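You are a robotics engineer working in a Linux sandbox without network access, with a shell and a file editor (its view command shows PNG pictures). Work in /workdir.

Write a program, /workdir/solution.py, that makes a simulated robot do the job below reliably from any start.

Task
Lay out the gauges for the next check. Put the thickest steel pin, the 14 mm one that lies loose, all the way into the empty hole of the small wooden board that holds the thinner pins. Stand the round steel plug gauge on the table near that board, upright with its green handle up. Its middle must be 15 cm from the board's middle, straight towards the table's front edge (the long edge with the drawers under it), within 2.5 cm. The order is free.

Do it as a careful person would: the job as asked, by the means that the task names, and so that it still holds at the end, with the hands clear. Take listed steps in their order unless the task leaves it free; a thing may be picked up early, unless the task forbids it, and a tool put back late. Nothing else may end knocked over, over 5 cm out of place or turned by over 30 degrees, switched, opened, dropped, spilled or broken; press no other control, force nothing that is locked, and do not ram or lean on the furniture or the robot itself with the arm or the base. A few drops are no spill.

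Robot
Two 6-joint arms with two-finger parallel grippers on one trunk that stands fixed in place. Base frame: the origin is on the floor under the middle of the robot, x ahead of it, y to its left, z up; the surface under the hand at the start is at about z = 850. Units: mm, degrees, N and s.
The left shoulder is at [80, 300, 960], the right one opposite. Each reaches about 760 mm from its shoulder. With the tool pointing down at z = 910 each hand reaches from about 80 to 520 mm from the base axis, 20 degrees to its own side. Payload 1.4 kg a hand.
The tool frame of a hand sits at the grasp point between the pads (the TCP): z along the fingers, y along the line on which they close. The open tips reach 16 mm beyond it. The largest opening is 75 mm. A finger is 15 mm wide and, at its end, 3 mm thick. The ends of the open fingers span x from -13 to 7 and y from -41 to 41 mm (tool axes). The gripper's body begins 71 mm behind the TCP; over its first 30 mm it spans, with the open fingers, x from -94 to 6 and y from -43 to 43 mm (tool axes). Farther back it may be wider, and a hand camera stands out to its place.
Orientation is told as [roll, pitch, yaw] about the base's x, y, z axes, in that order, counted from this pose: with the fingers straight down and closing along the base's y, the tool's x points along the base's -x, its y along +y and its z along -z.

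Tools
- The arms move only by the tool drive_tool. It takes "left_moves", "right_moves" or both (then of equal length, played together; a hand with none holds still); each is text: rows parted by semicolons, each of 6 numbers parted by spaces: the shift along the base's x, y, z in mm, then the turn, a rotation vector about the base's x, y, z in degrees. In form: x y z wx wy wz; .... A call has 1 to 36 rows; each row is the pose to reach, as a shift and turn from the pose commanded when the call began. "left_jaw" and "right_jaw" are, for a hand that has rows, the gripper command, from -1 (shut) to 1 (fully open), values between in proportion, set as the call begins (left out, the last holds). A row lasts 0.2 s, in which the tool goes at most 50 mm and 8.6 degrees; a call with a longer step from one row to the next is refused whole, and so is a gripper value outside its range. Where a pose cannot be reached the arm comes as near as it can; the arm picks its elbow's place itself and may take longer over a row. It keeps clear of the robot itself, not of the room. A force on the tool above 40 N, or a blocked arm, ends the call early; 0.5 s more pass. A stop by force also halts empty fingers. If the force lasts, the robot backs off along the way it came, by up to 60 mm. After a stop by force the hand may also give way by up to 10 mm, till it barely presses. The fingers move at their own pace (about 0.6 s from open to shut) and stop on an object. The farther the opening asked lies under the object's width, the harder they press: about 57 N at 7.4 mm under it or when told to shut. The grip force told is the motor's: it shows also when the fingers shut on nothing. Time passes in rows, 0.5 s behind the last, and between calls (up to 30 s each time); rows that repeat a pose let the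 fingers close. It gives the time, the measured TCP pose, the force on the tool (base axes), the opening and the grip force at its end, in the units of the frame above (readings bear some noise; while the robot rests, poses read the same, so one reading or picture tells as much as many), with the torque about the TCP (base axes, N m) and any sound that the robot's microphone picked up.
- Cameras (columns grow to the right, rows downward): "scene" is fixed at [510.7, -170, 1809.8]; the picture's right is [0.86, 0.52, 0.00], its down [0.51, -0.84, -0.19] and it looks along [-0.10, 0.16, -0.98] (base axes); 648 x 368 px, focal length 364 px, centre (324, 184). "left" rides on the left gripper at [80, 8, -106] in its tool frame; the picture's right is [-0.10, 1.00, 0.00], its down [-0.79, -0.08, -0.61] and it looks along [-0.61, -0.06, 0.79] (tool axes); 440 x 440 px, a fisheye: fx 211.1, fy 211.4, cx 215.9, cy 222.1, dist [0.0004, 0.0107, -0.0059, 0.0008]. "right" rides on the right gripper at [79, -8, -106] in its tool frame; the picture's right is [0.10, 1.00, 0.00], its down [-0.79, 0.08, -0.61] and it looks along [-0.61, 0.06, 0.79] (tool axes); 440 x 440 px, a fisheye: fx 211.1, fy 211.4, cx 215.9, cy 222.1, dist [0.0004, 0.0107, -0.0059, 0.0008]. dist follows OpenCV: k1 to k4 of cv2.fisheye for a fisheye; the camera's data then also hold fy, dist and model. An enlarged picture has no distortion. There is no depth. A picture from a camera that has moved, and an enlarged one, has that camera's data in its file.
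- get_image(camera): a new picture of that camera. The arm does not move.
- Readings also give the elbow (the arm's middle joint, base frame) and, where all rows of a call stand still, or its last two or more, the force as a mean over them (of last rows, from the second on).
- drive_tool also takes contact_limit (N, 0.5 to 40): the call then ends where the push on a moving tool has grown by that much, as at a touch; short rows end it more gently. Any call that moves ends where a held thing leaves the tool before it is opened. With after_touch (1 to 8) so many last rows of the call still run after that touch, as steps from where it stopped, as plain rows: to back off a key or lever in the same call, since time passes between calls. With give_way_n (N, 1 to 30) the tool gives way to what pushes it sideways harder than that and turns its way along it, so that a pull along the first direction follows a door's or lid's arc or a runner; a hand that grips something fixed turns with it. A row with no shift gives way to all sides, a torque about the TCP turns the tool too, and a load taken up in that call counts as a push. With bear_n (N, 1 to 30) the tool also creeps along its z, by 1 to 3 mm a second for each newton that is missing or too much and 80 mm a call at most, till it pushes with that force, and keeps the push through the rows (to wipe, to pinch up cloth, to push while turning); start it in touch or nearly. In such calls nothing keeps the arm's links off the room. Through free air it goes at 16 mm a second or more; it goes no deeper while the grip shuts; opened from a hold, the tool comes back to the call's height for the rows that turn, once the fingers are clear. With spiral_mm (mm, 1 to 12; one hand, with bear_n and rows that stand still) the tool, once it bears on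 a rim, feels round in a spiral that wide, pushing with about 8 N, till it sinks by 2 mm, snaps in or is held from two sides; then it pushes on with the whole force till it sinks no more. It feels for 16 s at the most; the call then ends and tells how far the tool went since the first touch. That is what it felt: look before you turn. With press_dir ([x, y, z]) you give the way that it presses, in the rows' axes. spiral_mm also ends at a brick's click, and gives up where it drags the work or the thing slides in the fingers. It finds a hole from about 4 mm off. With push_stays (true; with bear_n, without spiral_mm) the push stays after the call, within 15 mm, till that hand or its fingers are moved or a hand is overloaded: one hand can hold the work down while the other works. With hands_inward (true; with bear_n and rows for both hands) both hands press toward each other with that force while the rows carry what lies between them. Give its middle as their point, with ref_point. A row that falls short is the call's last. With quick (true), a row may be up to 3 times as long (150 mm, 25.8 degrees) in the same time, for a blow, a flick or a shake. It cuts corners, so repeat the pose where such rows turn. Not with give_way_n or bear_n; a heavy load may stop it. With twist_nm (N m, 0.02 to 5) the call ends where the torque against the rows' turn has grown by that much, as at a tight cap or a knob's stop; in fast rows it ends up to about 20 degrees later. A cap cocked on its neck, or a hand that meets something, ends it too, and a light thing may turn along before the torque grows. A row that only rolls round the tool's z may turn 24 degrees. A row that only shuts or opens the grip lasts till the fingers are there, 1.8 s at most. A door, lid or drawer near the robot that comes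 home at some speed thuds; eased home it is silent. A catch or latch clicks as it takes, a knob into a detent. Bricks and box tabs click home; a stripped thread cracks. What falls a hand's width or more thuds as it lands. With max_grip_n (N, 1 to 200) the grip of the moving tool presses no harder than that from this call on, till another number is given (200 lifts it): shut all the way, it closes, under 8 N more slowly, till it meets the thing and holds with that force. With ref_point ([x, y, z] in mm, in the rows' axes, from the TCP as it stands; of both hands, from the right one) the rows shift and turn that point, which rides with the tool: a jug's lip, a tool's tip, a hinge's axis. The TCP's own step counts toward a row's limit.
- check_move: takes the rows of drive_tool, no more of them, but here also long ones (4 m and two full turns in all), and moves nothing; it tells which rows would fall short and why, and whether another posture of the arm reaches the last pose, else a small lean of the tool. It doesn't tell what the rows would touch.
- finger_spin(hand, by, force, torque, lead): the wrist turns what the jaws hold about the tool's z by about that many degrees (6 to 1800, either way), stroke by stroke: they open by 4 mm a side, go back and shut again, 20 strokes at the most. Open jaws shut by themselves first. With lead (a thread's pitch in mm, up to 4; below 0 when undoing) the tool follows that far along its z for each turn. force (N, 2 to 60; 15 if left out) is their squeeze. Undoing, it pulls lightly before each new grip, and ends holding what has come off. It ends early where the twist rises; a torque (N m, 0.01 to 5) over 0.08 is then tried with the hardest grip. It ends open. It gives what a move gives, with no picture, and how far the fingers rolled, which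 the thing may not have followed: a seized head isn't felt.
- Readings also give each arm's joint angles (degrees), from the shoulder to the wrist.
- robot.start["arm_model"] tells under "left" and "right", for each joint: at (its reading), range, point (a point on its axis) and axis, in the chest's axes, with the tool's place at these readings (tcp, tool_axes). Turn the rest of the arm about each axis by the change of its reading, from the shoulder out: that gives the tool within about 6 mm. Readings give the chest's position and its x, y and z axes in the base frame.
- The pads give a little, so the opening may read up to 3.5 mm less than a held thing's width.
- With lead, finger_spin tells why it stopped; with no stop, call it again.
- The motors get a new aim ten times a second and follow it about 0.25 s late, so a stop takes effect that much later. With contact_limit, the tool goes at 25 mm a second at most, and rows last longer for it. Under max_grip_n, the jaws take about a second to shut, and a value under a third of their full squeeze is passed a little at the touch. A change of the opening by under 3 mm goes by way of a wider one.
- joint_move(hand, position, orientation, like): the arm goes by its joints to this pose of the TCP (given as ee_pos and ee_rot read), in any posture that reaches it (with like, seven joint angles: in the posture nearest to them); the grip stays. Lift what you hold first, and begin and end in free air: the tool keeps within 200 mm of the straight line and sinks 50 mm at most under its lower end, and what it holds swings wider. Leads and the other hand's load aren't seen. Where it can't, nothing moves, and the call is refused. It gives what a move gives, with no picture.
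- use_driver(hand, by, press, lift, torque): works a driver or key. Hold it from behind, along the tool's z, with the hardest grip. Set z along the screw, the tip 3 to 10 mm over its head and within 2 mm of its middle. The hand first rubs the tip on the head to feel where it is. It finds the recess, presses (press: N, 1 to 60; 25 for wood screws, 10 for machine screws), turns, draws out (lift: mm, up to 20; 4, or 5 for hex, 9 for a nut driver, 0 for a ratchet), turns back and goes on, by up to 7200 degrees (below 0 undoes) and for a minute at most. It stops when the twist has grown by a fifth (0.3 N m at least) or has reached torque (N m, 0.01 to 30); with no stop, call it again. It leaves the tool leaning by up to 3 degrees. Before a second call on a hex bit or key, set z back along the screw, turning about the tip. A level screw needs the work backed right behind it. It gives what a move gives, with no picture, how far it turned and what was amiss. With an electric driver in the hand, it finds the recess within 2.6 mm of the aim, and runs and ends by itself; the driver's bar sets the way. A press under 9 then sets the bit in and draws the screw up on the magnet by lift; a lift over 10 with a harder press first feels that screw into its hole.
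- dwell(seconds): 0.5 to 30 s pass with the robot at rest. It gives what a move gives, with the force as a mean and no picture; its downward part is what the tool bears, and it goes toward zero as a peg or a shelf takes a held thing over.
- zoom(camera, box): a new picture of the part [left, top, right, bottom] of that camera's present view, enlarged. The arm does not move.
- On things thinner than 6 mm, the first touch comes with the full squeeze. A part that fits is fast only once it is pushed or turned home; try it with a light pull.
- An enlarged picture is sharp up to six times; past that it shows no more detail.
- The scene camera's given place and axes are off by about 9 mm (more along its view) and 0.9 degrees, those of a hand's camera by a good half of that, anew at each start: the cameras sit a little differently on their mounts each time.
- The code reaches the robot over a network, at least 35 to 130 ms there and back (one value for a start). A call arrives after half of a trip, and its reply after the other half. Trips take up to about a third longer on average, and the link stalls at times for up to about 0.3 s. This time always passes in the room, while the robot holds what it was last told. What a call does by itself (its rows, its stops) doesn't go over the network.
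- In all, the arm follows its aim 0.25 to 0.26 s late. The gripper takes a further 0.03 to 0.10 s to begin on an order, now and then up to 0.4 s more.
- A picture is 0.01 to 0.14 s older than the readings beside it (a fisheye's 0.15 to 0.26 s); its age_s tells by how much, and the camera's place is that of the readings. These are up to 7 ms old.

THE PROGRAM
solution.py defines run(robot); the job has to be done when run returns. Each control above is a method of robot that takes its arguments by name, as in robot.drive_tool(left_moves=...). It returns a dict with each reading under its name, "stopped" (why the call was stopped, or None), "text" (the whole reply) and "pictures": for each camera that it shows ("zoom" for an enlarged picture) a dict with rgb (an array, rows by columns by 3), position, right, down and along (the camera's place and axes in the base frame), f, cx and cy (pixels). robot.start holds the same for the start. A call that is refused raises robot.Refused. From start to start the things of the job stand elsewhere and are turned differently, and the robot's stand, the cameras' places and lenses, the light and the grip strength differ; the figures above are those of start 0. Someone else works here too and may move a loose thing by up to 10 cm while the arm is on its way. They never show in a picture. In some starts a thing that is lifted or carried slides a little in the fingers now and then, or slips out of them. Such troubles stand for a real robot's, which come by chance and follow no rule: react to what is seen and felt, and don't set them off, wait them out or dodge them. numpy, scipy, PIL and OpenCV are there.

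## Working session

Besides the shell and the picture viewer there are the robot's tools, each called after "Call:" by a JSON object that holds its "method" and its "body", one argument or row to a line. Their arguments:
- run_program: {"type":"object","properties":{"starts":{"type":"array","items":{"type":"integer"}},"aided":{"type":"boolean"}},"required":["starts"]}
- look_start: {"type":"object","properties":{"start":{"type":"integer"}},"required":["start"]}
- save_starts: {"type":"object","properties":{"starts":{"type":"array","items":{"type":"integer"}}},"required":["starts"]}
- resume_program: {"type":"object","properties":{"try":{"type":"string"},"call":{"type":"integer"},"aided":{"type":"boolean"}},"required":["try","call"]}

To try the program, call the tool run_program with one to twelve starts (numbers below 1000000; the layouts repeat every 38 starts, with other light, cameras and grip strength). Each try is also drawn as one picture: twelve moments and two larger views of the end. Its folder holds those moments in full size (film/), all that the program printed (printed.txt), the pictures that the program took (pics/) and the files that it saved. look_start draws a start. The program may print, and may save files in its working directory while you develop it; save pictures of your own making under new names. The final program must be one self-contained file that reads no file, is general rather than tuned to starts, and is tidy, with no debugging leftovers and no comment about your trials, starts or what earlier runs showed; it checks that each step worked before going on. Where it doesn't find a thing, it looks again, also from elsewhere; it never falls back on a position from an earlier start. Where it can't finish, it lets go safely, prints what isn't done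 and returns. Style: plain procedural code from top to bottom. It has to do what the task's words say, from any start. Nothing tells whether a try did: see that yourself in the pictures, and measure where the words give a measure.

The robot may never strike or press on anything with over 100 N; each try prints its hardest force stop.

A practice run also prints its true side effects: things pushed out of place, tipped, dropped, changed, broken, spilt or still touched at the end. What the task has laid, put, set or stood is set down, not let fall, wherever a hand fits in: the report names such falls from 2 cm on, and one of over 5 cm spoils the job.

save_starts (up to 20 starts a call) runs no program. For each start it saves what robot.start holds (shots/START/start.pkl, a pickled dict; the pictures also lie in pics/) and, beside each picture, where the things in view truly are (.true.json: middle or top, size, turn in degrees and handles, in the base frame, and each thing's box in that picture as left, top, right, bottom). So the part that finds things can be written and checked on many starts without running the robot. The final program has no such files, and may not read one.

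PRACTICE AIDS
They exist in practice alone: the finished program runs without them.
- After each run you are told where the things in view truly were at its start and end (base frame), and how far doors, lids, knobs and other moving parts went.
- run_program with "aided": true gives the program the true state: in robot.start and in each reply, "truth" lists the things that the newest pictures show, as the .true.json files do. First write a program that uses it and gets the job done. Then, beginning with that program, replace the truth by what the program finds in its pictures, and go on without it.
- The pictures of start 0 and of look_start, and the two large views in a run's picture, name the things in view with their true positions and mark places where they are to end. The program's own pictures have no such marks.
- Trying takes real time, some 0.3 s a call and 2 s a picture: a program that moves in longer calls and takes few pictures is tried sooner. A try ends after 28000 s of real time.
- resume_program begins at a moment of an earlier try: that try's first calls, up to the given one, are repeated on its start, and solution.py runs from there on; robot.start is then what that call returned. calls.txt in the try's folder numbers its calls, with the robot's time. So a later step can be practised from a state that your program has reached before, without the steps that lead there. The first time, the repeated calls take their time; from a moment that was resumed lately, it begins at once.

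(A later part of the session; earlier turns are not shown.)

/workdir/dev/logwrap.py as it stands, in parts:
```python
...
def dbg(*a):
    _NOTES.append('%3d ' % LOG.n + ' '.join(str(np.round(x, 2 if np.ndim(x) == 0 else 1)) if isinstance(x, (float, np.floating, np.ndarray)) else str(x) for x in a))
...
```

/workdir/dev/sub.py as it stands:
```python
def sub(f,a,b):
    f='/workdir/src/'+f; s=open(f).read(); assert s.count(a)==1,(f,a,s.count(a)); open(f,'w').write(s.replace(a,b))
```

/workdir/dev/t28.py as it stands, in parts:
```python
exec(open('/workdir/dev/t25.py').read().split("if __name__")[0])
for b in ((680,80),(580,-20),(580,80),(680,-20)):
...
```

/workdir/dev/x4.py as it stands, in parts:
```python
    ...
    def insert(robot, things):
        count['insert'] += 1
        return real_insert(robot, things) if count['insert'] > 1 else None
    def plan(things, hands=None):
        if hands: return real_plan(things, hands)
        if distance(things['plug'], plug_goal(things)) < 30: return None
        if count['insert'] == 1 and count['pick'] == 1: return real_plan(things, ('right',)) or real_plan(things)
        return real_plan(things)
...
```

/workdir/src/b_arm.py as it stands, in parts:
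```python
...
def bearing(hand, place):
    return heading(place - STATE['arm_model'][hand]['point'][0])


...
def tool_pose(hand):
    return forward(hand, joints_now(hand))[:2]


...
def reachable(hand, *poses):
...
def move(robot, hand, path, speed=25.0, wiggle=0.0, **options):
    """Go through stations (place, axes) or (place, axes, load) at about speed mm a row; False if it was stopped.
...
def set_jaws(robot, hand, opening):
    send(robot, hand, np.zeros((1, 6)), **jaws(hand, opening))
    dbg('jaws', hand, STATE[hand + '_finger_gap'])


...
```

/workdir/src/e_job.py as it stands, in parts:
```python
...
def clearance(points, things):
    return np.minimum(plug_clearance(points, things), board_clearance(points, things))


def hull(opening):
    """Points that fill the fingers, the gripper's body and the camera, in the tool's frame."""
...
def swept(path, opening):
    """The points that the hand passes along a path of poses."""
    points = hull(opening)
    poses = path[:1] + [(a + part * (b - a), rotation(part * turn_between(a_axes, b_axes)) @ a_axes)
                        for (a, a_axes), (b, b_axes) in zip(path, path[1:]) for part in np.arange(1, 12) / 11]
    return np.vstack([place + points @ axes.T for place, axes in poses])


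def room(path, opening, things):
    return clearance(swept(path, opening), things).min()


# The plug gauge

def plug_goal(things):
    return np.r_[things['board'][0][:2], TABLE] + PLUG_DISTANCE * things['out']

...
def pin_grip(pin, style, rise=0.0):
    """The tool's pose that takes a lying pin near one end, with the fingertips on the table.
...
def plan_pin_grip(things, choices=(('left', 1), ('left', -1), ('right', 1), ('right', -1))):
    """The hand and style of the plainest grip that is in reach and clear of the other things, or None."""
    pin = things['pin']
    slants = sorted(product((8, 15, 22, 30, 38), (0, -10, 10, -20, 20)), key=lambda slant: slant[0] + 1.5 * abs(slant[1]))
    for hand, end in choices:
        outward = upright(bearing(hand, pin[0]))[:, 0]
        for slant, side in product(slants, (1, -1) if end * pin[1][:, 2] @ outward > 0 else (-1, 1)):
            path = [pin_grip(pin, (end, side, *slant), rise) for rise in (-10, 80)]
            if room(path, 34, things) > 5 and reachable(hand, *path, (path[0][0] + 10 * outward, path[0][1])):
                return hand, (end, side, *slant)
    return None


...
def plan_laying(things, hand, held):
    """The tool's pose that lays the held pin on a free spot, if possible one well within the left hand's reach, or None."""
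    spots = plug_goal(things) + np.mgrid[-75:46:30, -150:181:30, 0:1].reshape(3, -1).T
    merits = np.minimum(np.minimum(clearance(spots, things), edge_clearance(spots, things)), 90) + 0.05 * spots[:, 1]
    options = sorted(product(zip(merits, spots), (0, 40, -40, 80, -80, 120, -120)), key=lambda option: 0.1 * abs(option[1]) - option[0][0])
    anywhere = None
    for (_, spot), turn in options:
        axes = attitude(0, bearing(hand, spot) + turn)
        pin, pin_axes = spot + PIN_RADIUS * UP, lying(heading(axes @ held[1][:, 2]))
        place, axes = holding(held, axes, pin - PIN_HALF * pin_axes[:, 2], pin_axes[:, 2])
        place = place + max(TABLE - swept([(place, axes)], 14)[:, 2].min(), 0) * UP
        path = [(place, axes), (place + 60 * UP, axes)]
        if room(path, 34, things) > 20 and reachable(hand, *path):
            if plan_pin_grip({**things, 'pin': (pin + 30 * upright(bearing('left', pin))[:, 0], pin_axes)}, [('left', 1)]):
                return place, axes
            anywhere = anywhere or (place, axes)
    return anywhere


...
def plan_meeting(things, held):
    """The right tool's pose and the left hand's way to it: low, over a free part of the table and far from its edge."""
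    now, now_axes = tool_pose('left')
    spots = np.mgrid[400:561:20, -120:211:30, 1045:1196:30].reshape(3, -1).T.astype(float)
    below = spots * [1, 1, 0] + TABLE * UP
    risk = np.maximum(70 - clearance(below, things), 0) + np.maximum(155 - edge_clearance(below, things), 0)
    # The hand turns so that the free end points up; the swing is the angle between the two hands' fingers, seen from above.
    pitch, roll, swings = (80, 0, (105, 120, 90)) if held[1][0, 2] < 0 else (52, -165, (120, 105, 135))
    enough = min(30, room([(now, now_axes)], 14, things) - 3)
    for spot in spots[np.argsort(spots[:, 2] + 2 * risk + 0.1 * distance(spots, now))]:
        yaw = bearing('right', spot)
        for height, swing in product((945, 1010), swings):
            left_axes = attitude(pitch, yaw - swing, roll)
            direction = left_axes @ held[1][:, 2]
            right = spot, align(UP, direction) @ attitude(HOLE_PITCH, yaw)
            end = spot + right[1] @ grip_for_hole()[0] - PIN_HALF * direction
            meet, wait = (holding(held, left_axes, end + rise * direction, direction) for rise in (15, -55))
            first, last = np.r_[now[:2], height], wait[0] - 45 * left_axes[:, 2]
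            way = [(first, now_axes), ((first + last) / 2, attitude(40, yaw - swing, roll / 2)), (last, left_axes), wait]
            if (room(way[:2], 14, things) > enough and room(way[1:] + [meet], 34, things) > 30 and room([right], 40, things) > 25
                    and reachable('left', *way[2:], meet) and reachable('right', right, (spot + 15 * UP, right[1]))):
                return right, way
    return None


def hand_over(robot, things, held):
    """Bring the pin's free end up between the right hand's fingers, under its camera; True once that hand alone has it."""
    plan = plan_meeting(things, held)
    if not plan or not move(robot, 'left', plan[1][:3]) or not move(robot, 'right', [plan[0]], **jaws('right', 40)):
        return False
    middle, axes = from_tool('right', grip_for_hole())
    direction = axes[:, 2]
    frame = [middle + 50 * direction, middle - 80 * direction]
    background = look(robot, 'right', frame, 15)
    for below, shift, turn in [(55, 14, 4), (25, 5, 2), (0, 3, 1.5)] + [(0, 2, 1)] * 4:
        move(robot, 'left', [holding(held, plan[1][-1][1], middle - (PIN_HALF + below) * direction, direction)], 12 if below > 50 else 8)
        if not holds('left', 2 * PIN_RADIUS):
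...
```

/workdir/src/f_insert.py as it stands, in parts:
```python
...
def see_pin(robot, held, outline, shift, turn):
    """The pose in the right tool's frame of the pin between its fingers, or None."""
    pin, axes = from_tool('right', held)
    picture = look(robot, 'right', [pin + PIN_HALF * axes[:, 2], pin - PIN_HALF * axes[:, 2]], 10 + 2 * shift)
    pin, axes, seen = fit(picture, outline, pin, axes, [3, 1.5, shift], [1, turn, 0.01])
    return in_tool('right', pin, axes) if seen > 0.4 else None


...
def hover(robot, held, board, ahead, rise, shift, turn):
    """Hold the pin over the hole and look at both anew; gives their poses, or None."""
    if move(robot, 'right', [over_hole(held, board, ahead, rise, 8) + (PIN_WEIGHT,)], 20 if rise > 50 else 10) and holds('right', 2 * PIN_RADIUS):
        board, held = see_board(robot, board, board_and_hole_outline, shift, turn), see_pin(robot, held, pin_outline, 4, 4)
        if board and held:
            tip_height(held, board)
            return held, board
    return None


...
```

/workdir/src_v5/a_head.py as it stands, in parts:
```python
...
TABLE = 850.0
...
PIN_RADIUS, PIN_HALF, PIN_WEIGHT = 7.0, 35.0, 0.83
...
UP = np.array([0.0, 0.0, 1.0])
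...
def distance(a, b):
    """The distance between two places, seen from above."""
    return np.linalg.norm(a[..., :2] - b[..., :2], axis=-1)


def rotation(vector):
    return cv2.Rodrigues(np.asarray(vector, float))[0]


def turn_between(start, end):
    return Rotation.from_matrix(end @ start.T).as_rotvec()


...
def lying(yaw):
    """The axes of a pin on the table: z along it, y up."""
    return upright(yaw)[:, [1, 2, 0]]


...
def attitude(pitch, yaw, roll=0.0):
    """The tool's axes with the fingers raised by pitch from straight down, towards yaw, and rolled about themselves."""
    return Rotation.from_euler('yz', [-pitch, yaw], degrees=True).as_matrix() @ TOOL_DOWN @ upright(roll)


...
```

View /workdir/pics/a.png

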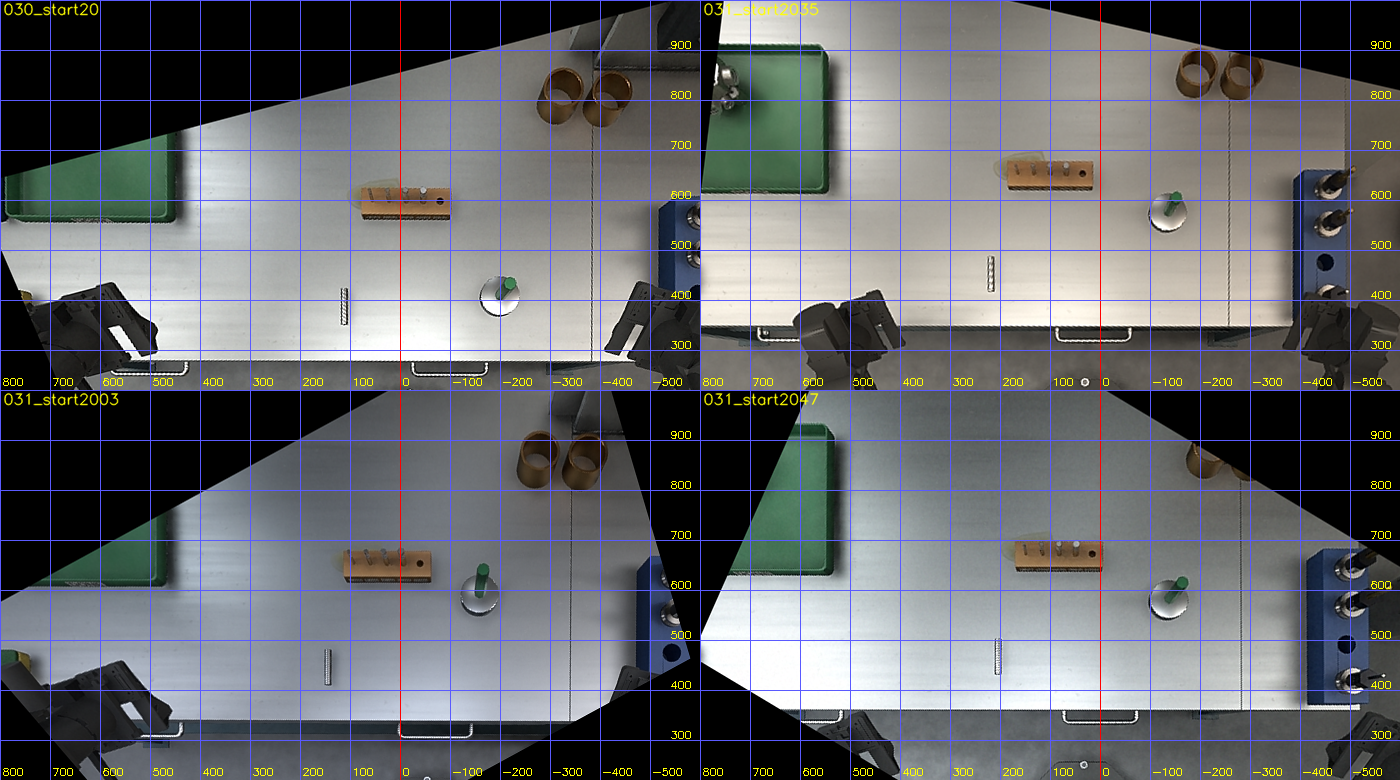

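```bash
cd /workdir; cat > /tmp/e.py <<'E'
import sys; sys.path.insert(0,'/workdir/dev')
from sub import sub
sub('f_insert.py',"see_pin(robot, held, pin_outline, 4, 4)\n        if board","see_pin(robot, held, pin_and_label_outline, 4, 4)\n        if board")
sub('e_job.py','''def room(path, opening, things):
    return clearance(swept(path, opening), things).min()
''','''def room(path, opening, things):
    return clearance(swept(path, opening), things).min()


def over_table(spot, axes, gap):
    """The pose over this spot in which the hand's lowest point is that far above the table."""
    return np.r_[spot[:2], TABLE + gap - (hull(2 * PIN_RADIUS) @ axes[2]).min()], axes
''')
sub('e_job.py','''        place = place + max(TABLE - swept([(place, axes)], 14)[:, 2].min(), 0) * UP
''','''        place = np.maximum(place, over_table(place, axes, 0)[0])
''')
sub('e_job.py','''    for spot in spots[np.argsort(spots[:, 2] + 2 * risk + 0.1 * distance(spots, now))]:
        yaw = bearing('right', spot)
        for height, swing in product((945, 1010), swings):
''','''    costs = spots[:, 2] + 2 * risk + 0.1 * distance(spots, now)
    for (_, spot), gap in sorted(product(zip(costs, spots), (28, 80, 150)), key=lambda option: option[0][0] + option[1]):
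        yaw = bearing('right', spot)
        for swing in swings:
''')
sub('e_job.py','''            first, last = np.r_[now[:2], height], wait[0] - 45 * left_axes[:, 2]
            way = [(first, now_axes), ((first + last) / 2, attitude(40, yaw - swing, roll / 2)), (last, left_axes), wait]
            if (room(way[:2], 14, things) > enough and room(way[1:] + [meet], 34, things) > 30 and room([right], 40, things) > 25
                    and reachable('left', *way[2:], meet) and reachable('right', right, (spot + 15 * UP, right[1]))):
                return right, way
''','''            turning = [over_table(spot, axes, gap) for axes in (now_axes, attitude(40, yaw - swing, roll / 2), left_axes)]
            way = [over_table(now, now_axes, gap), *turning, (wait[0] - 45 * left_axes[:, 2], left_axes)]
            if (room([right], 40, things) > 25 and reachable('right', right, (spot + 15 * UP, right[1]))
                    and room(way[:2], 14, things) > enough and room(way[1:] + [wait, meet], 34, things) > 30
                    and reachable('left', *way[1:], wait, meet)):
                return right, way
''')
sub('e_job.py',"not move(robot, 'left', plan[1][:3])","not move(robot, 'left', plan[1], 15)")
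E
python3 /tmp/e.py; cat dev/t25.py; cat dev/t28.py
```

```text
import pickle,json,glob,time,sys
from scipy.spatial import cKDTree
exec(''.join(open(f).read() for f in sorted(glob.glob('/workdir/src/[a-f]_*.py'))))
np.set_printoptions(precision=0,suppress=True,linewidth=200)
st=pickle.load(open('/workdir/shots/0/start.pkl','rb')); STATE.update(st)
for h in('left','right'): STATE[h+' error']=np.zeros((2,3))
def ik(hand,P,A,j=None):
    return inverse(hand,P,A,j)
def follow(hand,way):
    j=ik(hand,*way[0])[0]; worst=0; low=1e9
    for (a,A),(b,B) in zip(way,way[1:]):
        for k in np.linspace(0,1,12):
            j,m=ik(hand,a+k*(b-a),rotation(k*turn_between(A,B))@A,j); worst=max(worst,m); low=min(low,swept([forward(hand,j)[:2]],14)[:,2].min())
    return np.degrees(j),round(worst),round(m),round(low)
if __name__=='__main__':
 for b in ((680,80),(580,-20),(580,80),(680,-20)):
  board=(np.array([*b,880.]),np.eye(3)); print(b)
  for dx,dy,yaw in((0,0,180),(70,70,210),(0,100,100),(70,-40,260),(-70,0,180),(40,-60,180),(0,0,0),(0,30,50)):
    things={'board':board,'plug':np.array([b[0]-150,b[1],850.]),'edge':np.array([b[0]-298,0,850.]),'out':np.array([-1.,0,0]),'pin':(np.array([b[0]-195+dx,b[1]+120+dy,857.]),lying(yaw))}
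    t=time.time(); g=plan_pin_grip(things)
    if not g or g[0]!='left' or g[1][0]!=1: print('   ',dx,dy,yaw,g); continue
    P,A=pin_grip(things['pin'],g[1]); held=((things['pin'][0]-P)@A,A.T@things['pin'][1])
    tool_pose=lambda h:(P+35*UP,A)
    m=plan_meeting(things,held)
    if not m: print('   ',dx,dy,yaw,g[1],'no meeting',round(time.time()-t,1)); continue
    LA=m[1][-1][1]; d=LA@held[1][:,2]; LP=holding(held,LA,m[0][0]+m[0][1]@grip_for_hole()[0]-35*d,d)[0]; far=lambda H,P:H[np.linalg.norm(H-P,axis=1)>65]
    gap=cKDTree(far(swept([(LP,LA)],34),LP)).query(swept([m[0]],40))[0].min()
    print('   ',dx,dy,yaw,g[1][1:],m[0][0]-[*b,0],int(m[1][0][0][2]),*follow('left',m[1])[1:],'gap',round(gap),round(time.time()-t))
exec(open('/workdir/dev/t25.py').read().split("if __name__")[0])
for b in ((680,80),(580,-20),(580,80),(680,-20)):
  things={'board':(np.array([*b,880.]),np.eye(3)),'plug':np.array([b[0]-150,b[1],850.]),'edge':np.array([b[0]-298,0,850.]),'out':np.array([-1.,0,0])}
  pin=(np.array([400,100,857.]),lying(0)); hs=[('right',grip_for_hole()),('right',end_for_end(*grip_for_hole()))]
  for hand,style in (('left',(1,1,8,0)),('left',(1,-1,22,0)),('left',(-1,1,8,0)),('right',(1,-1,8,0)),('right',(1,1,30,0))):
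    P,A=pin_grip(pin,style); hs.append((hand,((pin[0]-P)@A,A.T@pin[1])))
  for hand,held in hs:
    t=time.time(); p=plan_laying(things,hand,held)
    if not p: print(b,hand,None); continue
    q=p[0]+p[1]@held[0],p[1]@held[1]
    print(b,hand,q[0]-[*b,0],round(heading(q[1][:,2])),'J7',round(np.degrees(inverse(hand,*p)[0][5])),plan_pin_grip({**things,'pin':q}),round(time.time()-t,1))
```

```bash
cd /workdir; sed -i 's/int(m\[1\]\[0\]\[0\]\[2\])/[int(w[0][2]) for w in m[1]]/' dev/t25.py; time python3 dev/t25.py
```

```text
(680, 80)
    0 0 180 (-1, 8, 0) [-160.  130. 1045.] [894, 894, 896, 914, 992] 0 0 877 gap 59 0
    70 70 210 (-1, 22, 0) [-120.  130. 1045.] [895, 895, 896, 914, 982] 0 0 877 gap 44 0
    0 100 100 (-1, 8, 0) [-140.  130. 1045.] [894, 894, 896, 914, 992] 12 0 874 gap 59 0
    70 -40 260 (1, 8, 10) [-180.  100. 1045.] [947, 947, 946, 1007, 955] 1 1 878 gap 37 3
    -70 0 180 (-1, 8, 0) [-160.  130. 1045.] [894, 894, 896, 914, 992] 0 0 877 gap 59 0
    40 -60 180 (-1, 15, 20) [-140.  130. 1045.] [897, 897, 896, 914, 986] 0 0 877 gap 55 0
    0 0 0 (1, 8, 0) [-180.  100. 1045.] [894, 894, 894, 955, 955] 1 1 877 gap 37 1
    0 30 50 (1, 8, 0) [-180.  100. 1045.] [894, 894, 894, 955, 955] 1 1 876 gap 37 1
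(580, -20)
    0 0 180 (-1, 8, 0) [-140.  110. 1045.] [894, 894, 896, 914, 992] 0 0 877 gap 59 0
    70 70 210 (-1, 8, 0) [-100.  200. 1045.] [894, 894, 896, 914, 992] 0 0 877 gap 59 0
    0 100 100 (-1, 8, 0) [-140.  200. 1045.] [894, 894, 896, 914, 992] 0 0 877 gap 59 0
    70 -40 260 (1, 8, 0) [-100.  140. 1045.] [894, 894, 894, 955, 955] 0 0 877 gap 37 0
    -70 0 180 (-1, 8, 0) [-140.  110. 1045.] [894, 894, 896, 914, 992] 0 0 877 gap 59 0
    40 -60 180 (-1, 8, 10) [-140.  110. 1045.] [895, 895, 896, 914, 992] 0 0 877 gap 59 0
    0 0 0 (1, 8, 0) [-100.  110. 1045.] [894, 894, 894, 955, 955] 0 0 877 gap 37 0
    0 30 50 (1, 8, 0) [-100.  170. 1045.] [894, 894, 894, 955, 955] 0 0 876 gap 37 0
(580, 80)
    0 0 180 (-1, 8, 0) [-140.  130. 1045.] [894, 894, 896, 914, 992] 0 0 877 gap 59 0
    70 70 210 (-1, 8, 0) [-120.  130. 1045.] [894, 894, 896, 914, 992] 0 0 877 gap 59 0
    0 100 100 (-1, 8, 0) [-140.  130. 1045.] [894, 894, 896, 914, 992] 0 0 877 gap 59 0
    70 -40 260 (1, 8, 0) [-100.  100. 1075.] [946, 946, 946, 1007, 985] 0 0 908 gap 37 2
    -70 0 180 (-1, 8, 0) [-140.  130. 1045.] [894, 894, 896, 914, 992] 0 0 877 gap 59 0
    40 -60 180 (-1, 8, 10) [-140.  130. 1045.] [895, 895, 896, 914, 992] 0 0 877 gap 59 0
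    0 0 0 (1, 8, 0) [-100.  100. 1075.] [894, 894, 894, 955, 985] 0 0 877 gap 37 1
    0 30 50 (1, 8, 0) [-100.  100. 1075.] [946, 946, 946, 1007, 985] 0 0 908 gap 37 3
(680, -20)
    0 0 180 (-1, 15, 0) [-140.  140. 1045.] [895, 895, 896, 914, 986] 1 0 877 gap 55 0
    70 70 210 (-1, 30, 0) [-120.  200. 1045.] [894, 894, 896, 914, 979] 0 0 877 gap 31 0
    0 100 100 (-1, 8, 0) [-140.  230. 1045.] [894, 894, 896, 914, 992] 12 0 874 gap 59 0
    70 -40 260 (1, 8, 20) [-120.  140. 1045.] [896, 896, 894, 955, 955] 0 0 877 gap 37 0
    -70 0 180 (-1, 8, 0) [-160.  170. 1045.] [894, 894, 896, 914, 992] 0 0 877 gap 59 1
    40 -60 180 (-1, 22, 20) [-140.  110. 1045.] [897, 897, 896, 914, 982] 0 0 877 gap 44 0
    0 0 0 (1, 8, 0) [-160.  170. 1045.] [894, 894, 894, 955, 955] 0 0 877 gap 37 1
    0 30 50 (1, 8, 0) [-160.  170. 1045.] [894, 894, 894, 955, 955] 0 0 876 gap 37 1
real	0m16.063s
user	0m16.168s
sys	0m0.056s
```

```bash
cd /workdir; sed -i 's/(28, 80, 150))/(35, 85, 150))/' src/e_job.py; cat > dev/x7.py <<'E'

def experiment(robot):
    g = globals(); real_move = move; done = []; rnd = np.random.default_rng(int(abs(robot.start['left_ee_pos'][0]) * 10))
    def mv(robot, hand, path, *a, **k):
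        if len(done) < 3 and hand == 'left' and len(path) == 5 and _sys._getframe(1).f_code.co_name == 'hand_over':
            done.append(1); leg = rnd.integers(1, 3); part = rnd.uniform(0.4, 1); (p, A), (q, B) = path[leg:leg + 2]
            if real_move(robot, hand, path[:leg + 1] + [(p + part * (q - p), rotation(part * turn_between(A, B)) @ A)], *a, **k):
                dbg('LAY', 'DROP', leg + part, tool_pose(hand)[0]); set_jaws(robot, hand, 30); set_jaws(robot, hand, 0)
            return False
        return real_move(robot, hand, path, *a, **k)
    g.update(move=mv)
    _main(robot)
_main = run
E
dev/build.sh dev/x7.py
```

```text
1111 solution.py
```

Call:
{"method": "run_program", "body": {
  "starts": [2035,2047,20,2052],
  "aided": true
}}

```text
start 2035: the program ran to its end; ended at 243 s after 224 calls; force stops 0; side effects: none; picture: runs/032_start2035/film.png
truly, at the start (base frame, mm): pin gauge middle [435.0, 200.0, 857.0], turned -90.0 degrees; 14 mm hole top [630.0, 16.0, 858.0], turned -90.0 degrees; plug gauge middle [557.0, -155.0, 912.0], turned -12.0 degrees; loading table top [690.0, 321.0, 850.0], turned -90.0 degrees; tool holder middle [380.0, -455.0, 937.0], turned -90.0 degrees; tool holder rack middle [485.0, -455.0, 881.0], turned 0.0 degrees; tool holder middle [520.0, -455.0, 945.0], turned -90.0 degrees; tool holder middle [590.0, -455.0, 949.0], turned -90.0 degrees; pin gauge middle [630.0, 144.0, 893.0], turned -90.0 degrees; pin gauge middle [630.0, 112.0, 893.0], turned -90.0 degrees; pin gauge middle [630.0, 80.0, 893.0], turned -90.0 degrees; pin gauge block middle [630.0, 80.0, 865.0], turned -90.0 degrees; right table drawer middle [482.0, -10.0, 726.0], slid to 0.0 (shut 0.0, open 320.0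); pin gauge middle [630.0, 48.0, 893.0], turned -90.0 degrees; left table drawer middle [482.0, 640.0, 726.0], slid to 0.0 (shut 0.0, open 320.0); bronze sleeve middle [825.0, -300.0, 877.0], turned -70.0 degrees
truly, at the end (base frame, mm): pin gauge middle [686.0, 233.0, 857.0], turned 18.0 degrees; 14 mm hole top [630.0, 16.0, 858.0], turned -90.0 degrees; plug gauge middle [480.0, 80.0, 912.0], turned 21.0 degrees; loading table top [690.0, 321.0, 850.0], turned -90.0 degrees; tool holder middle [380.0, -455.0, 937.0], turned -90.0 degrees; tool holder middle [520.0, -455.0, 945.0], turned -90.0 degrees; tool holder rack middle [485.0, -455.0, 881.0], turned 0.0 degrees; tool holder middle [590.0, -455.0, 949.0], turned -90.0 degrees
truly, parts that move: right table drawer slides from 0 (shut) to 320 (open) mm: 0 at the start, 0 to 0 on the way, 0 at the end; left table drawer slides from 0 (shut) to 320 (open) mm: 0 at the start, 0 to 0 on the way, 0 at the end
Not done: the 14 mm pin is not all the way in its hole.

start 2047: the program ran to its end; ended at 263 s after 161 calls; force stops 0; side effects: none; picture: runs/032_start2047/film.png
truly, at the start (base frame, mm): pin gauge middle [485.0, 200.0, 857.0], turned -90.0 degrees; 14 mm hole top [680.0, 16.0, 858.0], turned -90.0 degrees; plug gauge middle [595.0, -134.0, 912.0], turned 170.0 degrees; loading table top [740.0, 321.0, 850.0], turned -90.0 degrees; tool holder middle [430.0, -455.0, 937.0], turned -90.0 degrees; tool holder rack middle [535.0, -455.0, 881.0], turned 0.0 degrees; tool holder middle [570.0, -455.0, 945.0], turned -90.0 degrees; tool holder middle [640.0, -455.0, 949.0], turned -90.0 degrees; pin gauge middle [680.0, 144.0, 893.0], turned -90.0 degrees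; pin gauge middle [680.0, 112.0, 893.0], turned -90.0 degrees; right table drawer middle [532.0, -10.0, 726.0], slid to 0.0 (shut 0.0, open 320.0); pin gauge middle [680.0, 80.0, 893.0], turned -90.0 degrees; pin gauge block middle [680.0, 80.0, 865.0], turned -90.0 degrees; pin gauge middle [680.0, 48.0, 893.0], turned -90.0 degrees; left table drawer middle [532.0, 640.0, 726.0], slid to 0.0 (shut 0.0, open 320.0)
truly, at the end (base frame, mm): pin gauge middle [675.0, 13.0, 893.0], turned 6.0 degrees; 14 mm hole top [675.0, 13.0, 858.0], turned -92.0 degrees; plug gauge middle [530.0, 78.0, 912.0], turned -164.0 degrees; loading table top [740.0, 321.0, 850.0], turned -90.0 degrees; tool holder middle [430.0, -455.0, 937.0], turned -90.0 degrees; tool holder middle [570.0, -455.0, 945.0], turned -90.0 degrees; tool holder rack middle [535.0, -455.0, 881.0], turned 0.0 degrees; tool holder middle [640.0, -455.0, 949.0], turned -90.0 degrees
truly, parts that move: right table drawer slides from 0 (shut) to 320 (open) mm: 0 at the start, 0 to 0 on the way, 0 at the end; left table drawer slides from 0 (shut) to 320 (open) mm: 0 at the start, 0 to 0 on the way, 0 at the end

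start 20: the program ran to its end; ended at 336 s after 220 calls; force stops 0; side effects: none; picture: runs/032_start20/film.png
truly, at the start (base frame, mm): pin gauge middle [385.0, 100.0, 857.0], turned -90.0 degrees; 14 mm hole top [580.0, -84.0, 858.0], turned -90.0 degrees; plug gauge middle [404.0, -199.0, 912.0], turned 47.0 degrees; loading table top [640.0, 221.0, 850.0], turned -90.0 degrees; right table drawer middle [432.0, -110.0, 726.0], slid to 0.0 (shut 0.0, open 320.0); tool holder rack middle [435.0, -555.0, 881.0], turned 0.0 degrees; tool holder middle [330.0, -555.0, 937.0], turned -90.0 degrees; tool holder middle [470.0, -555.0, 945.0], turned -90.0 degrees; left table drawer middle [432.0, 540.0, 726.0], slid to 0.0 (shut 0.0, open 320.0); tool holder middle [540.0, -555.0, 949.0], turned -90.0 degrees; pin gauge middle [580.0, -52.0, 893.0], turned -90.0 degrees; pin gauge middle [580.0, 44.0, 893.0], turned -90.0 degrees; pin gauge middle [580.0, -20.0, 893.0], turned -90.0 degrees; pin gauge block middle [580.0, -20.0, 865.0], turned -90.0 degrees; pin gauge middle [580.0, 12.0, 893.0], turned -90.0 degrees; bronze sleeve middle [780.0, -310.0, 877.0], turned -90.0 degrees
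truly, at the end (base frame, mm): pin gauge middle [576.0, -86.0, 893.0], turned -8.0 degrees; 14 mm hole top [576.0, -85.0, 858.0], turned -91.0 degrees; plug gauge middle [432.0, -16.0, 912.0], turned 59.0 degrees; loading table top [640.0, 221.0, 850.0], turned -90.0 degrees; tool holder middle [330.0, -555.0, 937.0], turned -90.0 degrees; tool holder middle [470.0, -555.0, 945.0], turned -90.0 degrees; tool holder rack middle [435.0, -555.0, 881.0], turned 0.0 degrees; tool holder middle [540.0, -555.0, 949.0], turned -90.0 degrees; left table drawer middle [432.0, 540.0, 726.0], slid to 0.0 (shut 0.0, open 320.0)
truly, parts that move: right table drawer slides from 0 (shut) to 320 (open) mm: 0 at the start, 0 to 0 on the way, 0 at the end; left table drawer slides from 0 (shut) to 320 (open) mm: 0 at the start, 0 to 0 on the way, 0 at the end

start 2052: the program ran to its end; ended at 285 s after 175 calls; force stops 0; side effects: none; picture: runs/032_start2052/film.png
truly, at the start (base frame, mm): pin gauge middle [435.0, 150.0, 857.0], turned -90.0 degrees; 14 mm hole top [630.0, -34.0, 858.0], turned -90.0 degrees; plug gauge middle [583.0, -250.0, 912.0], turned 21.0 degrees; loading table top [690.0, 271.0, 850.0], turned -90.0 degrees; tool holder middle [380.0, -505.0, 937.0], turned -90.0 degrees; tool holder rack middle [485.0, -505.0, 881.0], turned 0.0 degrees; tool holder middle [520.0, -505.0, 945.0], turned -90.0 degrees; tool holder middle [590.0, -505.0, 949.0], turned -90.0 degrees; right table drawer middle [482.0, -60.0, 726.0], slid to 0.0 (shut 0.0, open 320.0); pin gauge middle [630.0, 94.0, 893.0], turned -90.0 degrees; pin gauge middle [630.0, 62.0, 893.0], turned -90.0 degrees; left table drawer middle [482.0, 590.0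, 726.0], slid to 0.0 (shut 0.0, open 320.0); pin gauge middle [630.0, 30.0, 893.0], turned -90.0 degrees; pin gauge block middle [630.0, 30.0, 865.0], turned -90.0 degrees; pin gauge middle [630.0, -2.0, 893.0], turned -90.0 degrees; bronze sleeve middle [825.0, -350.0, 877.0], turned -70.0 degrees
truly, at the end (base frame, mm): pin gauge middle [627.0, -35.0, 893.0], turned -164.0 degrees; 14 mm hole top [626.0, -35.0, 858.0], turned -91.0 degrees; plug gauge middle [472.0, 25.0, 912.0], turned 59.0 degrees; loading table top [690.0, 271.0, 850.0], turned -90.0 degrees; tool holder middle [380.0, -505.0, 937.0], turned -90.0 degrees; tool holder middle [520.0, -505.0, 945.0], turned -90.0 degrees; tool holder rack middle [485.0, -505.0, 881.0], turned 0.0 degrees; tool holder middle [590.0, -505.0, 949.0], turned -90.0 degrees
truly, parts that move: right table drawer slides from 0 (shut) to 320 (open) mm: 0 at the start, 0 to 0 on the way, 0 at the end; left table drawer slides from 0 (shut) to 320 (open) mm: 0 at the start, 0 to 0 on the way, 0 at the end; cycle start button slides from 0 (shut) to 4 (open) mm: -0 at the start, -0 to -0 on the way, -0 at the end
```

```bash
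cd /workdir; python3 dev/digest.py "032*"; for r in runs/032*; do echo $r; grep -E "DROP|TRUE pin" $r/notes.txt | cut -c1-75 | grep -A1 DROP | grep -v "^--"; done; awk '$1>=20' runs/032_start2035/notes.txt | grep -E "grip|LABEL|ROUND|SURVEY" | cut -c1-200 | head -20
```

```text
== 032_start20 calibra: 95-96 confirm:board_and_hole 25-83 confirm:plug 0-76 confirm:pin 82-97 move_pl:plug 75-84 pick_pi:pin_and_label 75-85 hand_ov:pin_top 72-81 see_pin:pin 83-83 see_boa:board_and_hole 85-88 see_pin:pin_and_label 63-70 see_pin:pin_top 62-79 see_boa:board 80-80
    L-0.02 R12[ -32 -180  3] !!23 STOPPED stopped in row 14 (right hand): the held thing left the tool; the commanded pose is L-0.01 R31[ -31 -176  2] !!42 STOPPED stopped in row 13 (right hand): the held thing left the tool; the commanded pose is L-0.01 R51[ -34 -176  2] L-0.03 R71[-2 5  2] grip('left',(1,-1,8,0)) !!84 LAY DROP 1.93 [440.4 120.3 904.1] !!85 SOUND heard: thud L0.02 R93[-2 4 2] grip('left',(1,-1,8,0)) !!106 LAY DROP 1.48 [461.7 119.4 905.7] L-0.12 R115[-2 5  2] grip('left',(1,-1,8,0)) !!128 LAY DROP 1.7 [460.4 119.3 903.9] L-0.0 R137[-2 4 2] grip('left',(1,-1,8,0)) !!149 STOPPED stopped in row 9 (left hand): the held thing left the tool; the commanded pose is n L0.04 R157[-2  4 2] grip('left',(1,-1,8,0)) o47 o24 o2 Ldown 0.03 t-37,5,81 t4,-1,14 t5,-1,0 t-5,1,-3 t-7,1,-13 t-5,1,-22 t-2,-0,-22 END 22.05 [0.5 6.6 2.6] held [26.8 -0.7 14.6] TILT 0
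== 032_start2035 calibra: 91-91 confirm:board_and_hole 83-84 confirm:plug 6-82 confirm:pin 10-81 move_pl:plug 31-77 pick_pi:pin_and_label 74-85
    L-0.0 R12[ 77 -232  -2] L0.01 R23[ 46 -284  -2] L0.01 R42[ 1 -0 -1] grip('left',(1,-1,8,0)) L-0.02 R61[ 1 -0 -1] grip('left',(1,-1,8,0)) !!74 LAY DROP 2.98 [520.9 208.2 920.6] L-0.39 R86[ 1 -0 -1] gripNone L-0.42 R95[ 1 -0 -1] gripNone L-0.42 R104[ 1 -0 -1] gripNone L-0.42 R113[ 1 -0 -1] gripNone L-0.4 R122[ 1 -0 -1] gripNone L-0.42 R131[ 1 -0 -1] gripNone L-0.43 R140[ 1 -0 -1] gripNone L-0.41 R149[ 1 -0 -1] gripNone L-0.42 R158[ 1 -0 -1] gripNone L-0.41 R167[ 1 -0 -1] gripNone L-0.4 R176[ 1 -0 -1] gripNone L-0.43 R185[ 1 -0 -1] gripNone L-0.4 R194[ 1 -0 -1] gripNone L-0.39 R203[ 1 -0 -1] gripNone L-0.41 R212[ 1 -0 -1] gripNone L-0.43 R221[ 1 -0 -1] gripNone END None [ 1.5 -0.7 -1.4] held [26.8 -0.7 14.6] TILT 90
== 032_start2047 calibra: 91-95 confirm:board_and_hole 89-98 confirm:plug 4-79 confirm:pin 97-99 move_pl:plug 74-79 pick_pi:pin_and_label 65-82 hand_ov:pin_top 71-83 see_pin:pin 80-80 see_boa:board_and_hole 81-92 see_pin:pin_and_label 62-75 see_pin:pin_top 75-81 see_boa:board 94-94
    L-0.01 R11[ 64 -214  1] L-0.03 R30[-0 -1 3 ] grip('left',(1,-1,8,0)) !!43 LAY DROP 1.58 [519.9 208.8 896. ] L0.03 R51[-0 -0 3 ] grip('left',(1,-1,8,0)) !!64 LAY DROP 1.59 [519.7 211.1 895.1] L-0.63 R72[-0 -0 3 ] grip('left',(1,-1,15,0)) !!85 LAY DROP 2.75 [539.6 208.1 912.6] L-0.01 R94[-0 -0 2] grip('left',(1,-1,8,0)) o51 o29 o3 o4 o2 Ldown 0.02 t-58,4,83 t6,-1,16 t6,3,-1 t-2,3,-3 t-6,3,-17 t-3,1,-24 t-1,-0,-22 END 22.07 [2.6 1.9 3. ] held [18.4 -0.6 12.8] TILT 0
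== 032_start2052 calibra: 93-95 confirm:board_and_hole 88-99 confirm:plug 85-88 confirm:pin 56-96 move_pl:plug 77-82 pick_pi:pin_and_label 52-97 hand_ov:pin_top 59-77 see_pin:pin 89-89 see_boa:board_and_hole 85-94 see_pin:pin_and_label 67-71 see_pin:pin_top 68-76 see_boa:board 69-69
    L0.03 R11[ 108 -275  -0] !!22 STOPPED stopped in row 15 (right hand): the held thing left the tool; the commanded pose is L0.02 R30[ 95 -257  -0] L0.02 R49[-7 -5 -0] grip('left',(1,-1,8,0)) !!62 LAY DROP 2.6 [499.4 150.9 913.4] L0.03 R70[-7 -5 -0] grip('left',(1,-1,30,0)) !!83 SOUND heard: thud !!83 STOPPED stopped in row 20 (left hand): the held thing left the tool; the commanded pose is L-0.38 R90[-7 -5 -1 ] grip('left',(1,-1,22,10)) !!103 LAY DROP 1.74 [501.  150.5 904.1] L-0.41 R111[-7 -5 -0] grip('left',(1,-1,15,0)) o48 o27 o3 o1 Ldown 0.03 t-49,9,81 t1,-0,13 t4,0,-1 t-4,2,-3 t-7,1,-16 t-6,2,-22 t-1,0,-22 END 22.06 [-5.8 -3.9 -0.9] held [21.5  0.  13.2] TILT 0
runs/032_start20
 84 LAY DROP 1.93 [440.4 120.3 904.1]
 88 TRUE pin [432.0, 112.0, 857.0] yaw -93.0 tilt 90; plug [432.0, -16.0, 9
106 LAY DROP 1.48 [461.7 119.4 905.7]
110 TRUE pin [443.0, 116.0, 857.0] yaw -89.0 tilt 90; plug [432.0, -16.0, 9
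128 LAY DROP 1.7 [460.4 119.3 903.9]
132 TRUE pin [444.0, 103.0, 857.0] yaw -96.0 tilt 90; plug [432.0, -16.0, 9
runs/032_start2035
 74 LAY DROP 2.98 [520.9 208.2 920.6]
 78 TRUE pin [686.0, 233.0, 857.0] yaw 18.0 tilt 90; plug [480.0, 80.0, 912
runs/032_start2047
 43 LAY DROP 1.58 [519.9 208.8 896. ]
 47 TRUE pin [501.0, 204.0, 857.0] yaw -84.0 tilt 90; plug [530.0, 78.0, 91
 64 LAY DROP 1.59 [519.7 211.1 895.1]
 68 TRUE pin [515.0, 166.0, 857.0] yaw 103.0 tilt 90; plug [530.0, 78.0, 91
 85 LAY DROP 2.75 [539.6 208.1 912.6]
 89 TRUE pin [512.0, 138.0, 857.0] yaw -48.0 tilt 90; plug [530.0, 78.0, 91
runs/032_start2052
 62 LAY DROP 2.6 [499.4 150.9 913.4]
 66 TRUE pin [532.0, 109.0, 857.0] yaw -61.0 tilt 90; plug [472.0, 25.0, 91
103 LAY DROP 1.74 [501.  150.5 904.1]
107 TRUE pin [479.0, 136.0, 857.0] yaw 86.0 tilt 90; plug [472.0, 25.0, 912
 23 LABEL 0.01 [-1. -0.  0.]
 23 SURVEY scene board [645.22  99.92 876.51] plug [ 541.79 -184.12  847.57] edge [352.    99.92 850.  ] out [-1. -0. -0.] pin [452.41 217.96 855.15]
 23 ROUND 22 plug off [  46.6 -284.    -2.4] spot [495.2  99.9 850. ]
 42 LABEL 0.01 [-1. -0.  0.]
 42 SURVEY scene board [645.25  99.92 876.43] plug [496.71  99.27 848.76] edge [352.    99.92 850.  ] out [-1. -0. -0.] pin [452.41 217.97 855.14]
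 42 ROUND 21 plug off [ 1.5 -0.7 -1.2] spot [496.7  99.3 848.8]
 42 grip ('left', (1, -1, 8, 0))
 61 LABEL -0.02 [-1. -0.  0.]
 61 SURVEY scene board [645.21  99.93 876.52] plug [496.72  99.26 848.7 ] edge [352.    99.93 850.  ] out [-1. -0. -0.] pin [457.92 216.85 855.23]
 61 ROUND 20 plug off [ 1.5 -0.7 -1.3] spot [496.7  99.3 848.7]
 61 grip ('left', (1, -1, 8, 0))
 86 LABEL -0.39 [ 0.3 -1.  -0. ]
 86 SURVEY scene board [645.25  99.92 876.44] plug [496.69  99.19 848.61] edge [352.    99.92 850.  ] out [-1. -0. -0.] pin [700.61 250.43 855.67]
 86 ROUND 19 plug off [ 1.4 -0.7 -1.4] spot [496.7  99.2 848.6]
 86 grip None
 95 LABEL -0.42 [ 0.3 -1.  -0. ]
 95 SURVEY scene board [645.25  99.92 876.44] plug [496.69  99.19 848.6 ] edge [352.    99.92 850.  ] out [-1. -0. -0.] pin [700.65 250.9  855.22]
 95 ROUND 18 plug off [ 1.4 -0.7 -1.4] spot [496.7  99.2 848.6]
 95 grip None
104 LABEL -0.42 [ 0.3 -1.  -0. ]
```

```bash
cd /workdir; cat > dev/t37.py <<'E'
exec(open('/workdir/dev/t25.py').read().split("if __name__")[0])
for leans in ((0,20,-20),(0,20,-20,30,-30)):
  out=[]
  for yaw in (0,30,60,90,120,150,180,210,240,270,300,330):
    best=0
    for r in range(480,720,10):
        pin=(np.array([80+r,300,857.]),lying(yaw)); outward=np.array([1.,0,0]); ok=False
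        for end,side,pitch,lean in product((1,-1),(1,-1),(8,22,38),leans):
            path=[pin_grip(pin,(end,side,pitch,lean),rise) for rise in(-10,80)]
            if reachable('left',*path,(path[0][0]+10*outward,path[0][1])): ok=True;break
        if not ok: break
        best=r
    out.append(best)
    if yaw==150: break
  print(leans,out)
E
time python3 dev/t37.py
```

```text
(0, 20, -20) [610, 630, 600, 540, 600, 630]
(0, 20, -20, 30, -30) [610, 650, 640, 590, 640, 650]
real	0m9.263s
user	0m9.340s
sys	0m0.059s
```

```bash
cd /workdir; cat > /tmp/e.py <<'E'
import sys; sys.path.insert(0,'/workdir/dev')
from sub import sub
sub('e_job.py',"(0, -10, 10, -20, 20)), key=lambda slant: slant[0] + 1.5 * abs(slant[1]))","(0, -10, 10, -20, 20, -30, 30)), key=lambda slant: slant[0] + slant[1] ** 2 / 12)")
E
python3 /tmp/e.py; cat > dev/x8.py <<'E'

def experiment(robot):
    g = globals(); real = plan_pin_grip; done = []
    def pg(things, *a):
        r = real(things, *a)
        if r and _sys._getframe(1).f_code.co_name == 'place_pin' and len(done) < 2:
            for lean in (30, -30)[::1 if int(robot.start['left_ee_pos'][0] * 10) % 2 else -1]:
                style = r[1][:3] + (lean,); path = [pin_grip(things['pin'], style, rise) for rise in (-10, 80)]
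                if room(path, 34, things) > 5 and reachable('left', *path):
                    done.append(1); return r[0], style
        return r
    g.update(plan_pin_grip=pg)
    _main(robot)
_main = run
E
dev/build.sh dev/x8.py
```

```text
1112 solution.py
```

Call:
{"method": "run_program", "body": {
  "starts": [2060,2063,2071],
  "aided": true
}}

```text
start 2060: the program ran to its end; ended at 239 s after 146 calls; force stops 0; side effects: none; picture: runs/033_start2060/film.png
truly, at the start (base frame, mm): pin gauge middle [435.0, 150.0, 857.0], turned -90.0 degrees; 14 mm hole top [630.0, -34.0, 858.0], turned -90.0 degrees; plug gauge middle [483.0, -191.0, 912.0], turned -81.0 degrees; loading table top [690.0, 271.0, 850.0], turned -90.0 degrees; tool holder middle [380.0, -505.0, 937.0], turned -90.0 degrees; tool holder rack middle [485.0, -505.0, 881.0], turned 0.0 degrees; tool holder middle [520.0, -505.0, 945.0], turned -90.0 degrees; tool holder middle [590.0, -505.0, 949.0], turned -90.0 degrees; right table drawer middle [482.0, -60.0, 726.0], slid to 0.0 (shut 0.0, open 320.0); pin gauge middle [630.0, 94.0, 893.0], turned -90.0 degrees; pin gauge middle [630.0, 62.0, 893.0], turned -90.0 degrees; left table drawer middle [482.0, 590.0, 726.0], slid to 0.0 (shut 0.0, open 320.0); pin gauge middle [630.0, 30.0, 893.0], turned -90.0 degrees; pin gauge block middle [630.0, 30.0, 865.0], turned -90.0 degrees; pin gauge middle [630.0, -2.0, 893.0], turned -90.0 degrees; bronze sleeve middle [825.0, -350.0, 877.0], turned -70.0 degrees
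truly, at the end (base frame, mm): pin gauge middle [626.0, -37.0, 893.0], turned -76.0 degrees; 14 mm hole top [626.0, -37.0, 858.0], turned -92.0 degrees; plug gauge middle [478.0, 26.0, 912.0], turned -51.0 degrees; loading table top [690.0, 271.0, 850.0], turned -90.0 degrees; tool holder middle [380.0, -505.0, 937.0], turned -90.0 degrees; tool holder middle [520.0, -505.0, 945.0], turned -90.0 degrees; tool holder rack middle [485.0, -505.0, 881.0], turned 0.0 degrees; tool holder middle [590.0, -505.0, 949.0], turned -90.0 degrees
truly, parts that move: right table drawer slides from 0 (shut) to 320 (open) mm: 0 at the start, 0 to 0 on the way, 0 at the end; left table drawer slides from 0 (shut) to 320 (open) mm: 0 at the start, 0 to 0 on the way, 0 at the end; cycle start button slides from 0 (shut) to 4 (open) mm: -0 at the start, -0 to -0 on the way, -0 at the end

start 2063: the program ran to its end; ended at 291 s after 281 calls; force stops 0; side effects: none; picture: runs/033_start2063/film.png
truly, at the start (base frame, mm): pin gauge middle [385.0, 100.0, 857.0], turned -90.0 degrees; 14 mm hole top [580.0, -84.0, 858.0], turned -90.0 degrees; plug gauge middle [447.0, -268.0, 912.0], turned -97.0 degrees; loading table top [640.0, 221.0, 850.0], turned -90.0 degrees; tool holder middle [330.0, -555.0, 937.0], turned -90.0 degrees; right table drawer middle [432.0, -110.0, 726.0], slid to 0.0 (shut 0.0, open 320.0); tool holder rack middle [435.0, -555.0, 881.0], turned 0.0 degrees; left table drawer middle [432.0, 540.0, 726.0], slid to 0.0 (shut 0.0, open 320.0); tool holder middle [470.0, -555.0, 945.0], turned -90.0 degrees; pin gauge middle [580.0, 44.0, 893.0], turned -90.0 degrees; pin gauge middle [580.0, 12.0, 893.0], turned -90.0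 degrees; tool holder middle [540.0, -555.0, 949.0], turned -90.0 degrees; pin gauge middle [580.0, -20.0, 893.0], turned -90.0 degrees; pin gauge block middle [580.0, -20.0, 865.0], turned -90.0 degrees; pin gauge middle [580.0, -52.0, 893.0], turned -90.0 degrees; parts tray middle [687.0, 575.0, 867.0], turned -90.0 degrees
truly, at the end (base frame, mm): pin gauge middle [385.0, 100.0, 857.0], turned -90.0 degrees; 14 mm hole top [580.0, -84.0, 858.0], turned -90.0 degrees; plug gauge middle [447.0, -268.0, 912.0], turned -97.0 degrees; loading table top [640.0, 221.0, 850.0], turned -90.0 degrees; tool holder middle [330.0, -555.0, 937.0], turned -90.0 degrees; tool holder middle [470.0, -555.0, 945.0], turned -90.0 degrees; tool holder rack middle [435.0, -555.0, 881.0], turned 0.0 degrees; tool holder middle [540.0, -555.0, 949.0], turned -90.0 degrees; right table drawer middle [432.0, -110.0, 726.0], slid to 0.0 (shut 0.0, open 320.0); pin gauge middle [580.0, -52.0, 893.0], turned -90.0 degrees
truly, parts that move: right table drawer slides from 0 (shut) to 320 (open) mm: 0 at the start, 0 to 0 on the way, 0 at the end; left table drawer slides from 0 (shut) to 320 (open) mm: 0 at the start, 0 to 0 on the way, 0 at the end
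Not done: the 14 mm pin is not all the way in its hole.
Not done: the plug gauge does not stand 15 cm in front of the board.

start 2071: the program ran to its end; ended at 487 s after 308 calls; force stops 1, the hardest at 40 N; side effects: none; picture: runs/033_start2071/film.png
truly, at the start (base frame, mm): pin gauge middle [385.0, 150.0, 857.0], turned -90.0 degrees; 14 mm hole top [580.0, -34.0, 858.0], turned -90.0 degrees; plug gauge middle [486.0, -129.0, 912.0], turned 136.0 degrees; loading table top [640.0, 271.0, 850.0], turned -90.0 degrees; tool holder rack middle [435.0, -505.0, 881.0], turned 0.0 degrees; tool holder middle [470.0, -505.0, 945.0], turned -90.0 degrees; tool holder middle [540.0, -505.0, 949.0], turned -90.0 degrees; pin gauge middle [580.0, 94.0, 893.0], turned -90.0 degrees; right table drawer middle [432.0, -60.0, 726.0], slid to 0.0 (shut 0.0, open 320.0); pin gauge middle [580.0, 62.0, 893.0], turned -90.0 degrees; pin gauge middle [580.0, 30.0, 893.0], turned -90.0 degrees; pin gauge block middle [580.0, 30.0, 865.0], turned -90.0 degrees; left table drawer middle [432.0, 590.0, 726.0], slid to 0.0 (shut 0.0, open 320.0); pin gauge middle [580.0, -2.0, 893.0], turned -90.0 degrees; bronze sleeve middle [775.0, -350.0, 877.0], turned -70.0 degrees; bronze sleeve middle [780.0, -260.0, 877.0], turned -90.0 degrees
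truly, at the end (base frame, mm): pin gauge middle [575.0, -36.0, 893.0], turned 114.0 degrees; 14 mm hole top [575.0, -35.0, 858.0], turned -92.0 degrees; plug gauge middle [430.0, 28.0, 912.0], turned 148.0 degrees; loading table top [640.0, 271.0, 850.0], turned -90.0 degrees; tool holder middle [330.0, -505.0, 937.0], turned -90.0 degrees; tool holder middle [470.0, -505.0, 945.0], turned -90.0 degrees; tool holder rack middle [435.0, -505.0, 881.0], turned 0.0 degrees; tool holder middle [540.0, -505.0, 949.0], turned -90.0 degrees; pin gauge middle [579.0, 92.0, 893.0], turned -92.0 degrees
truly, parts that move: right table drawer slides from 0 (shut) to 320 (open) mm: 0 at the start, 0 to 0 on the way, 0 at the end; left table drawer slides from 0 (shut) to 320 (open) mm: 0 at the start, 0 to 0 on the way, 0 at the end; cycle start button slides from 0 (shut) to 4 (open) mm: -0 at the start, -0 to -0 on the way, -0 at the end
```

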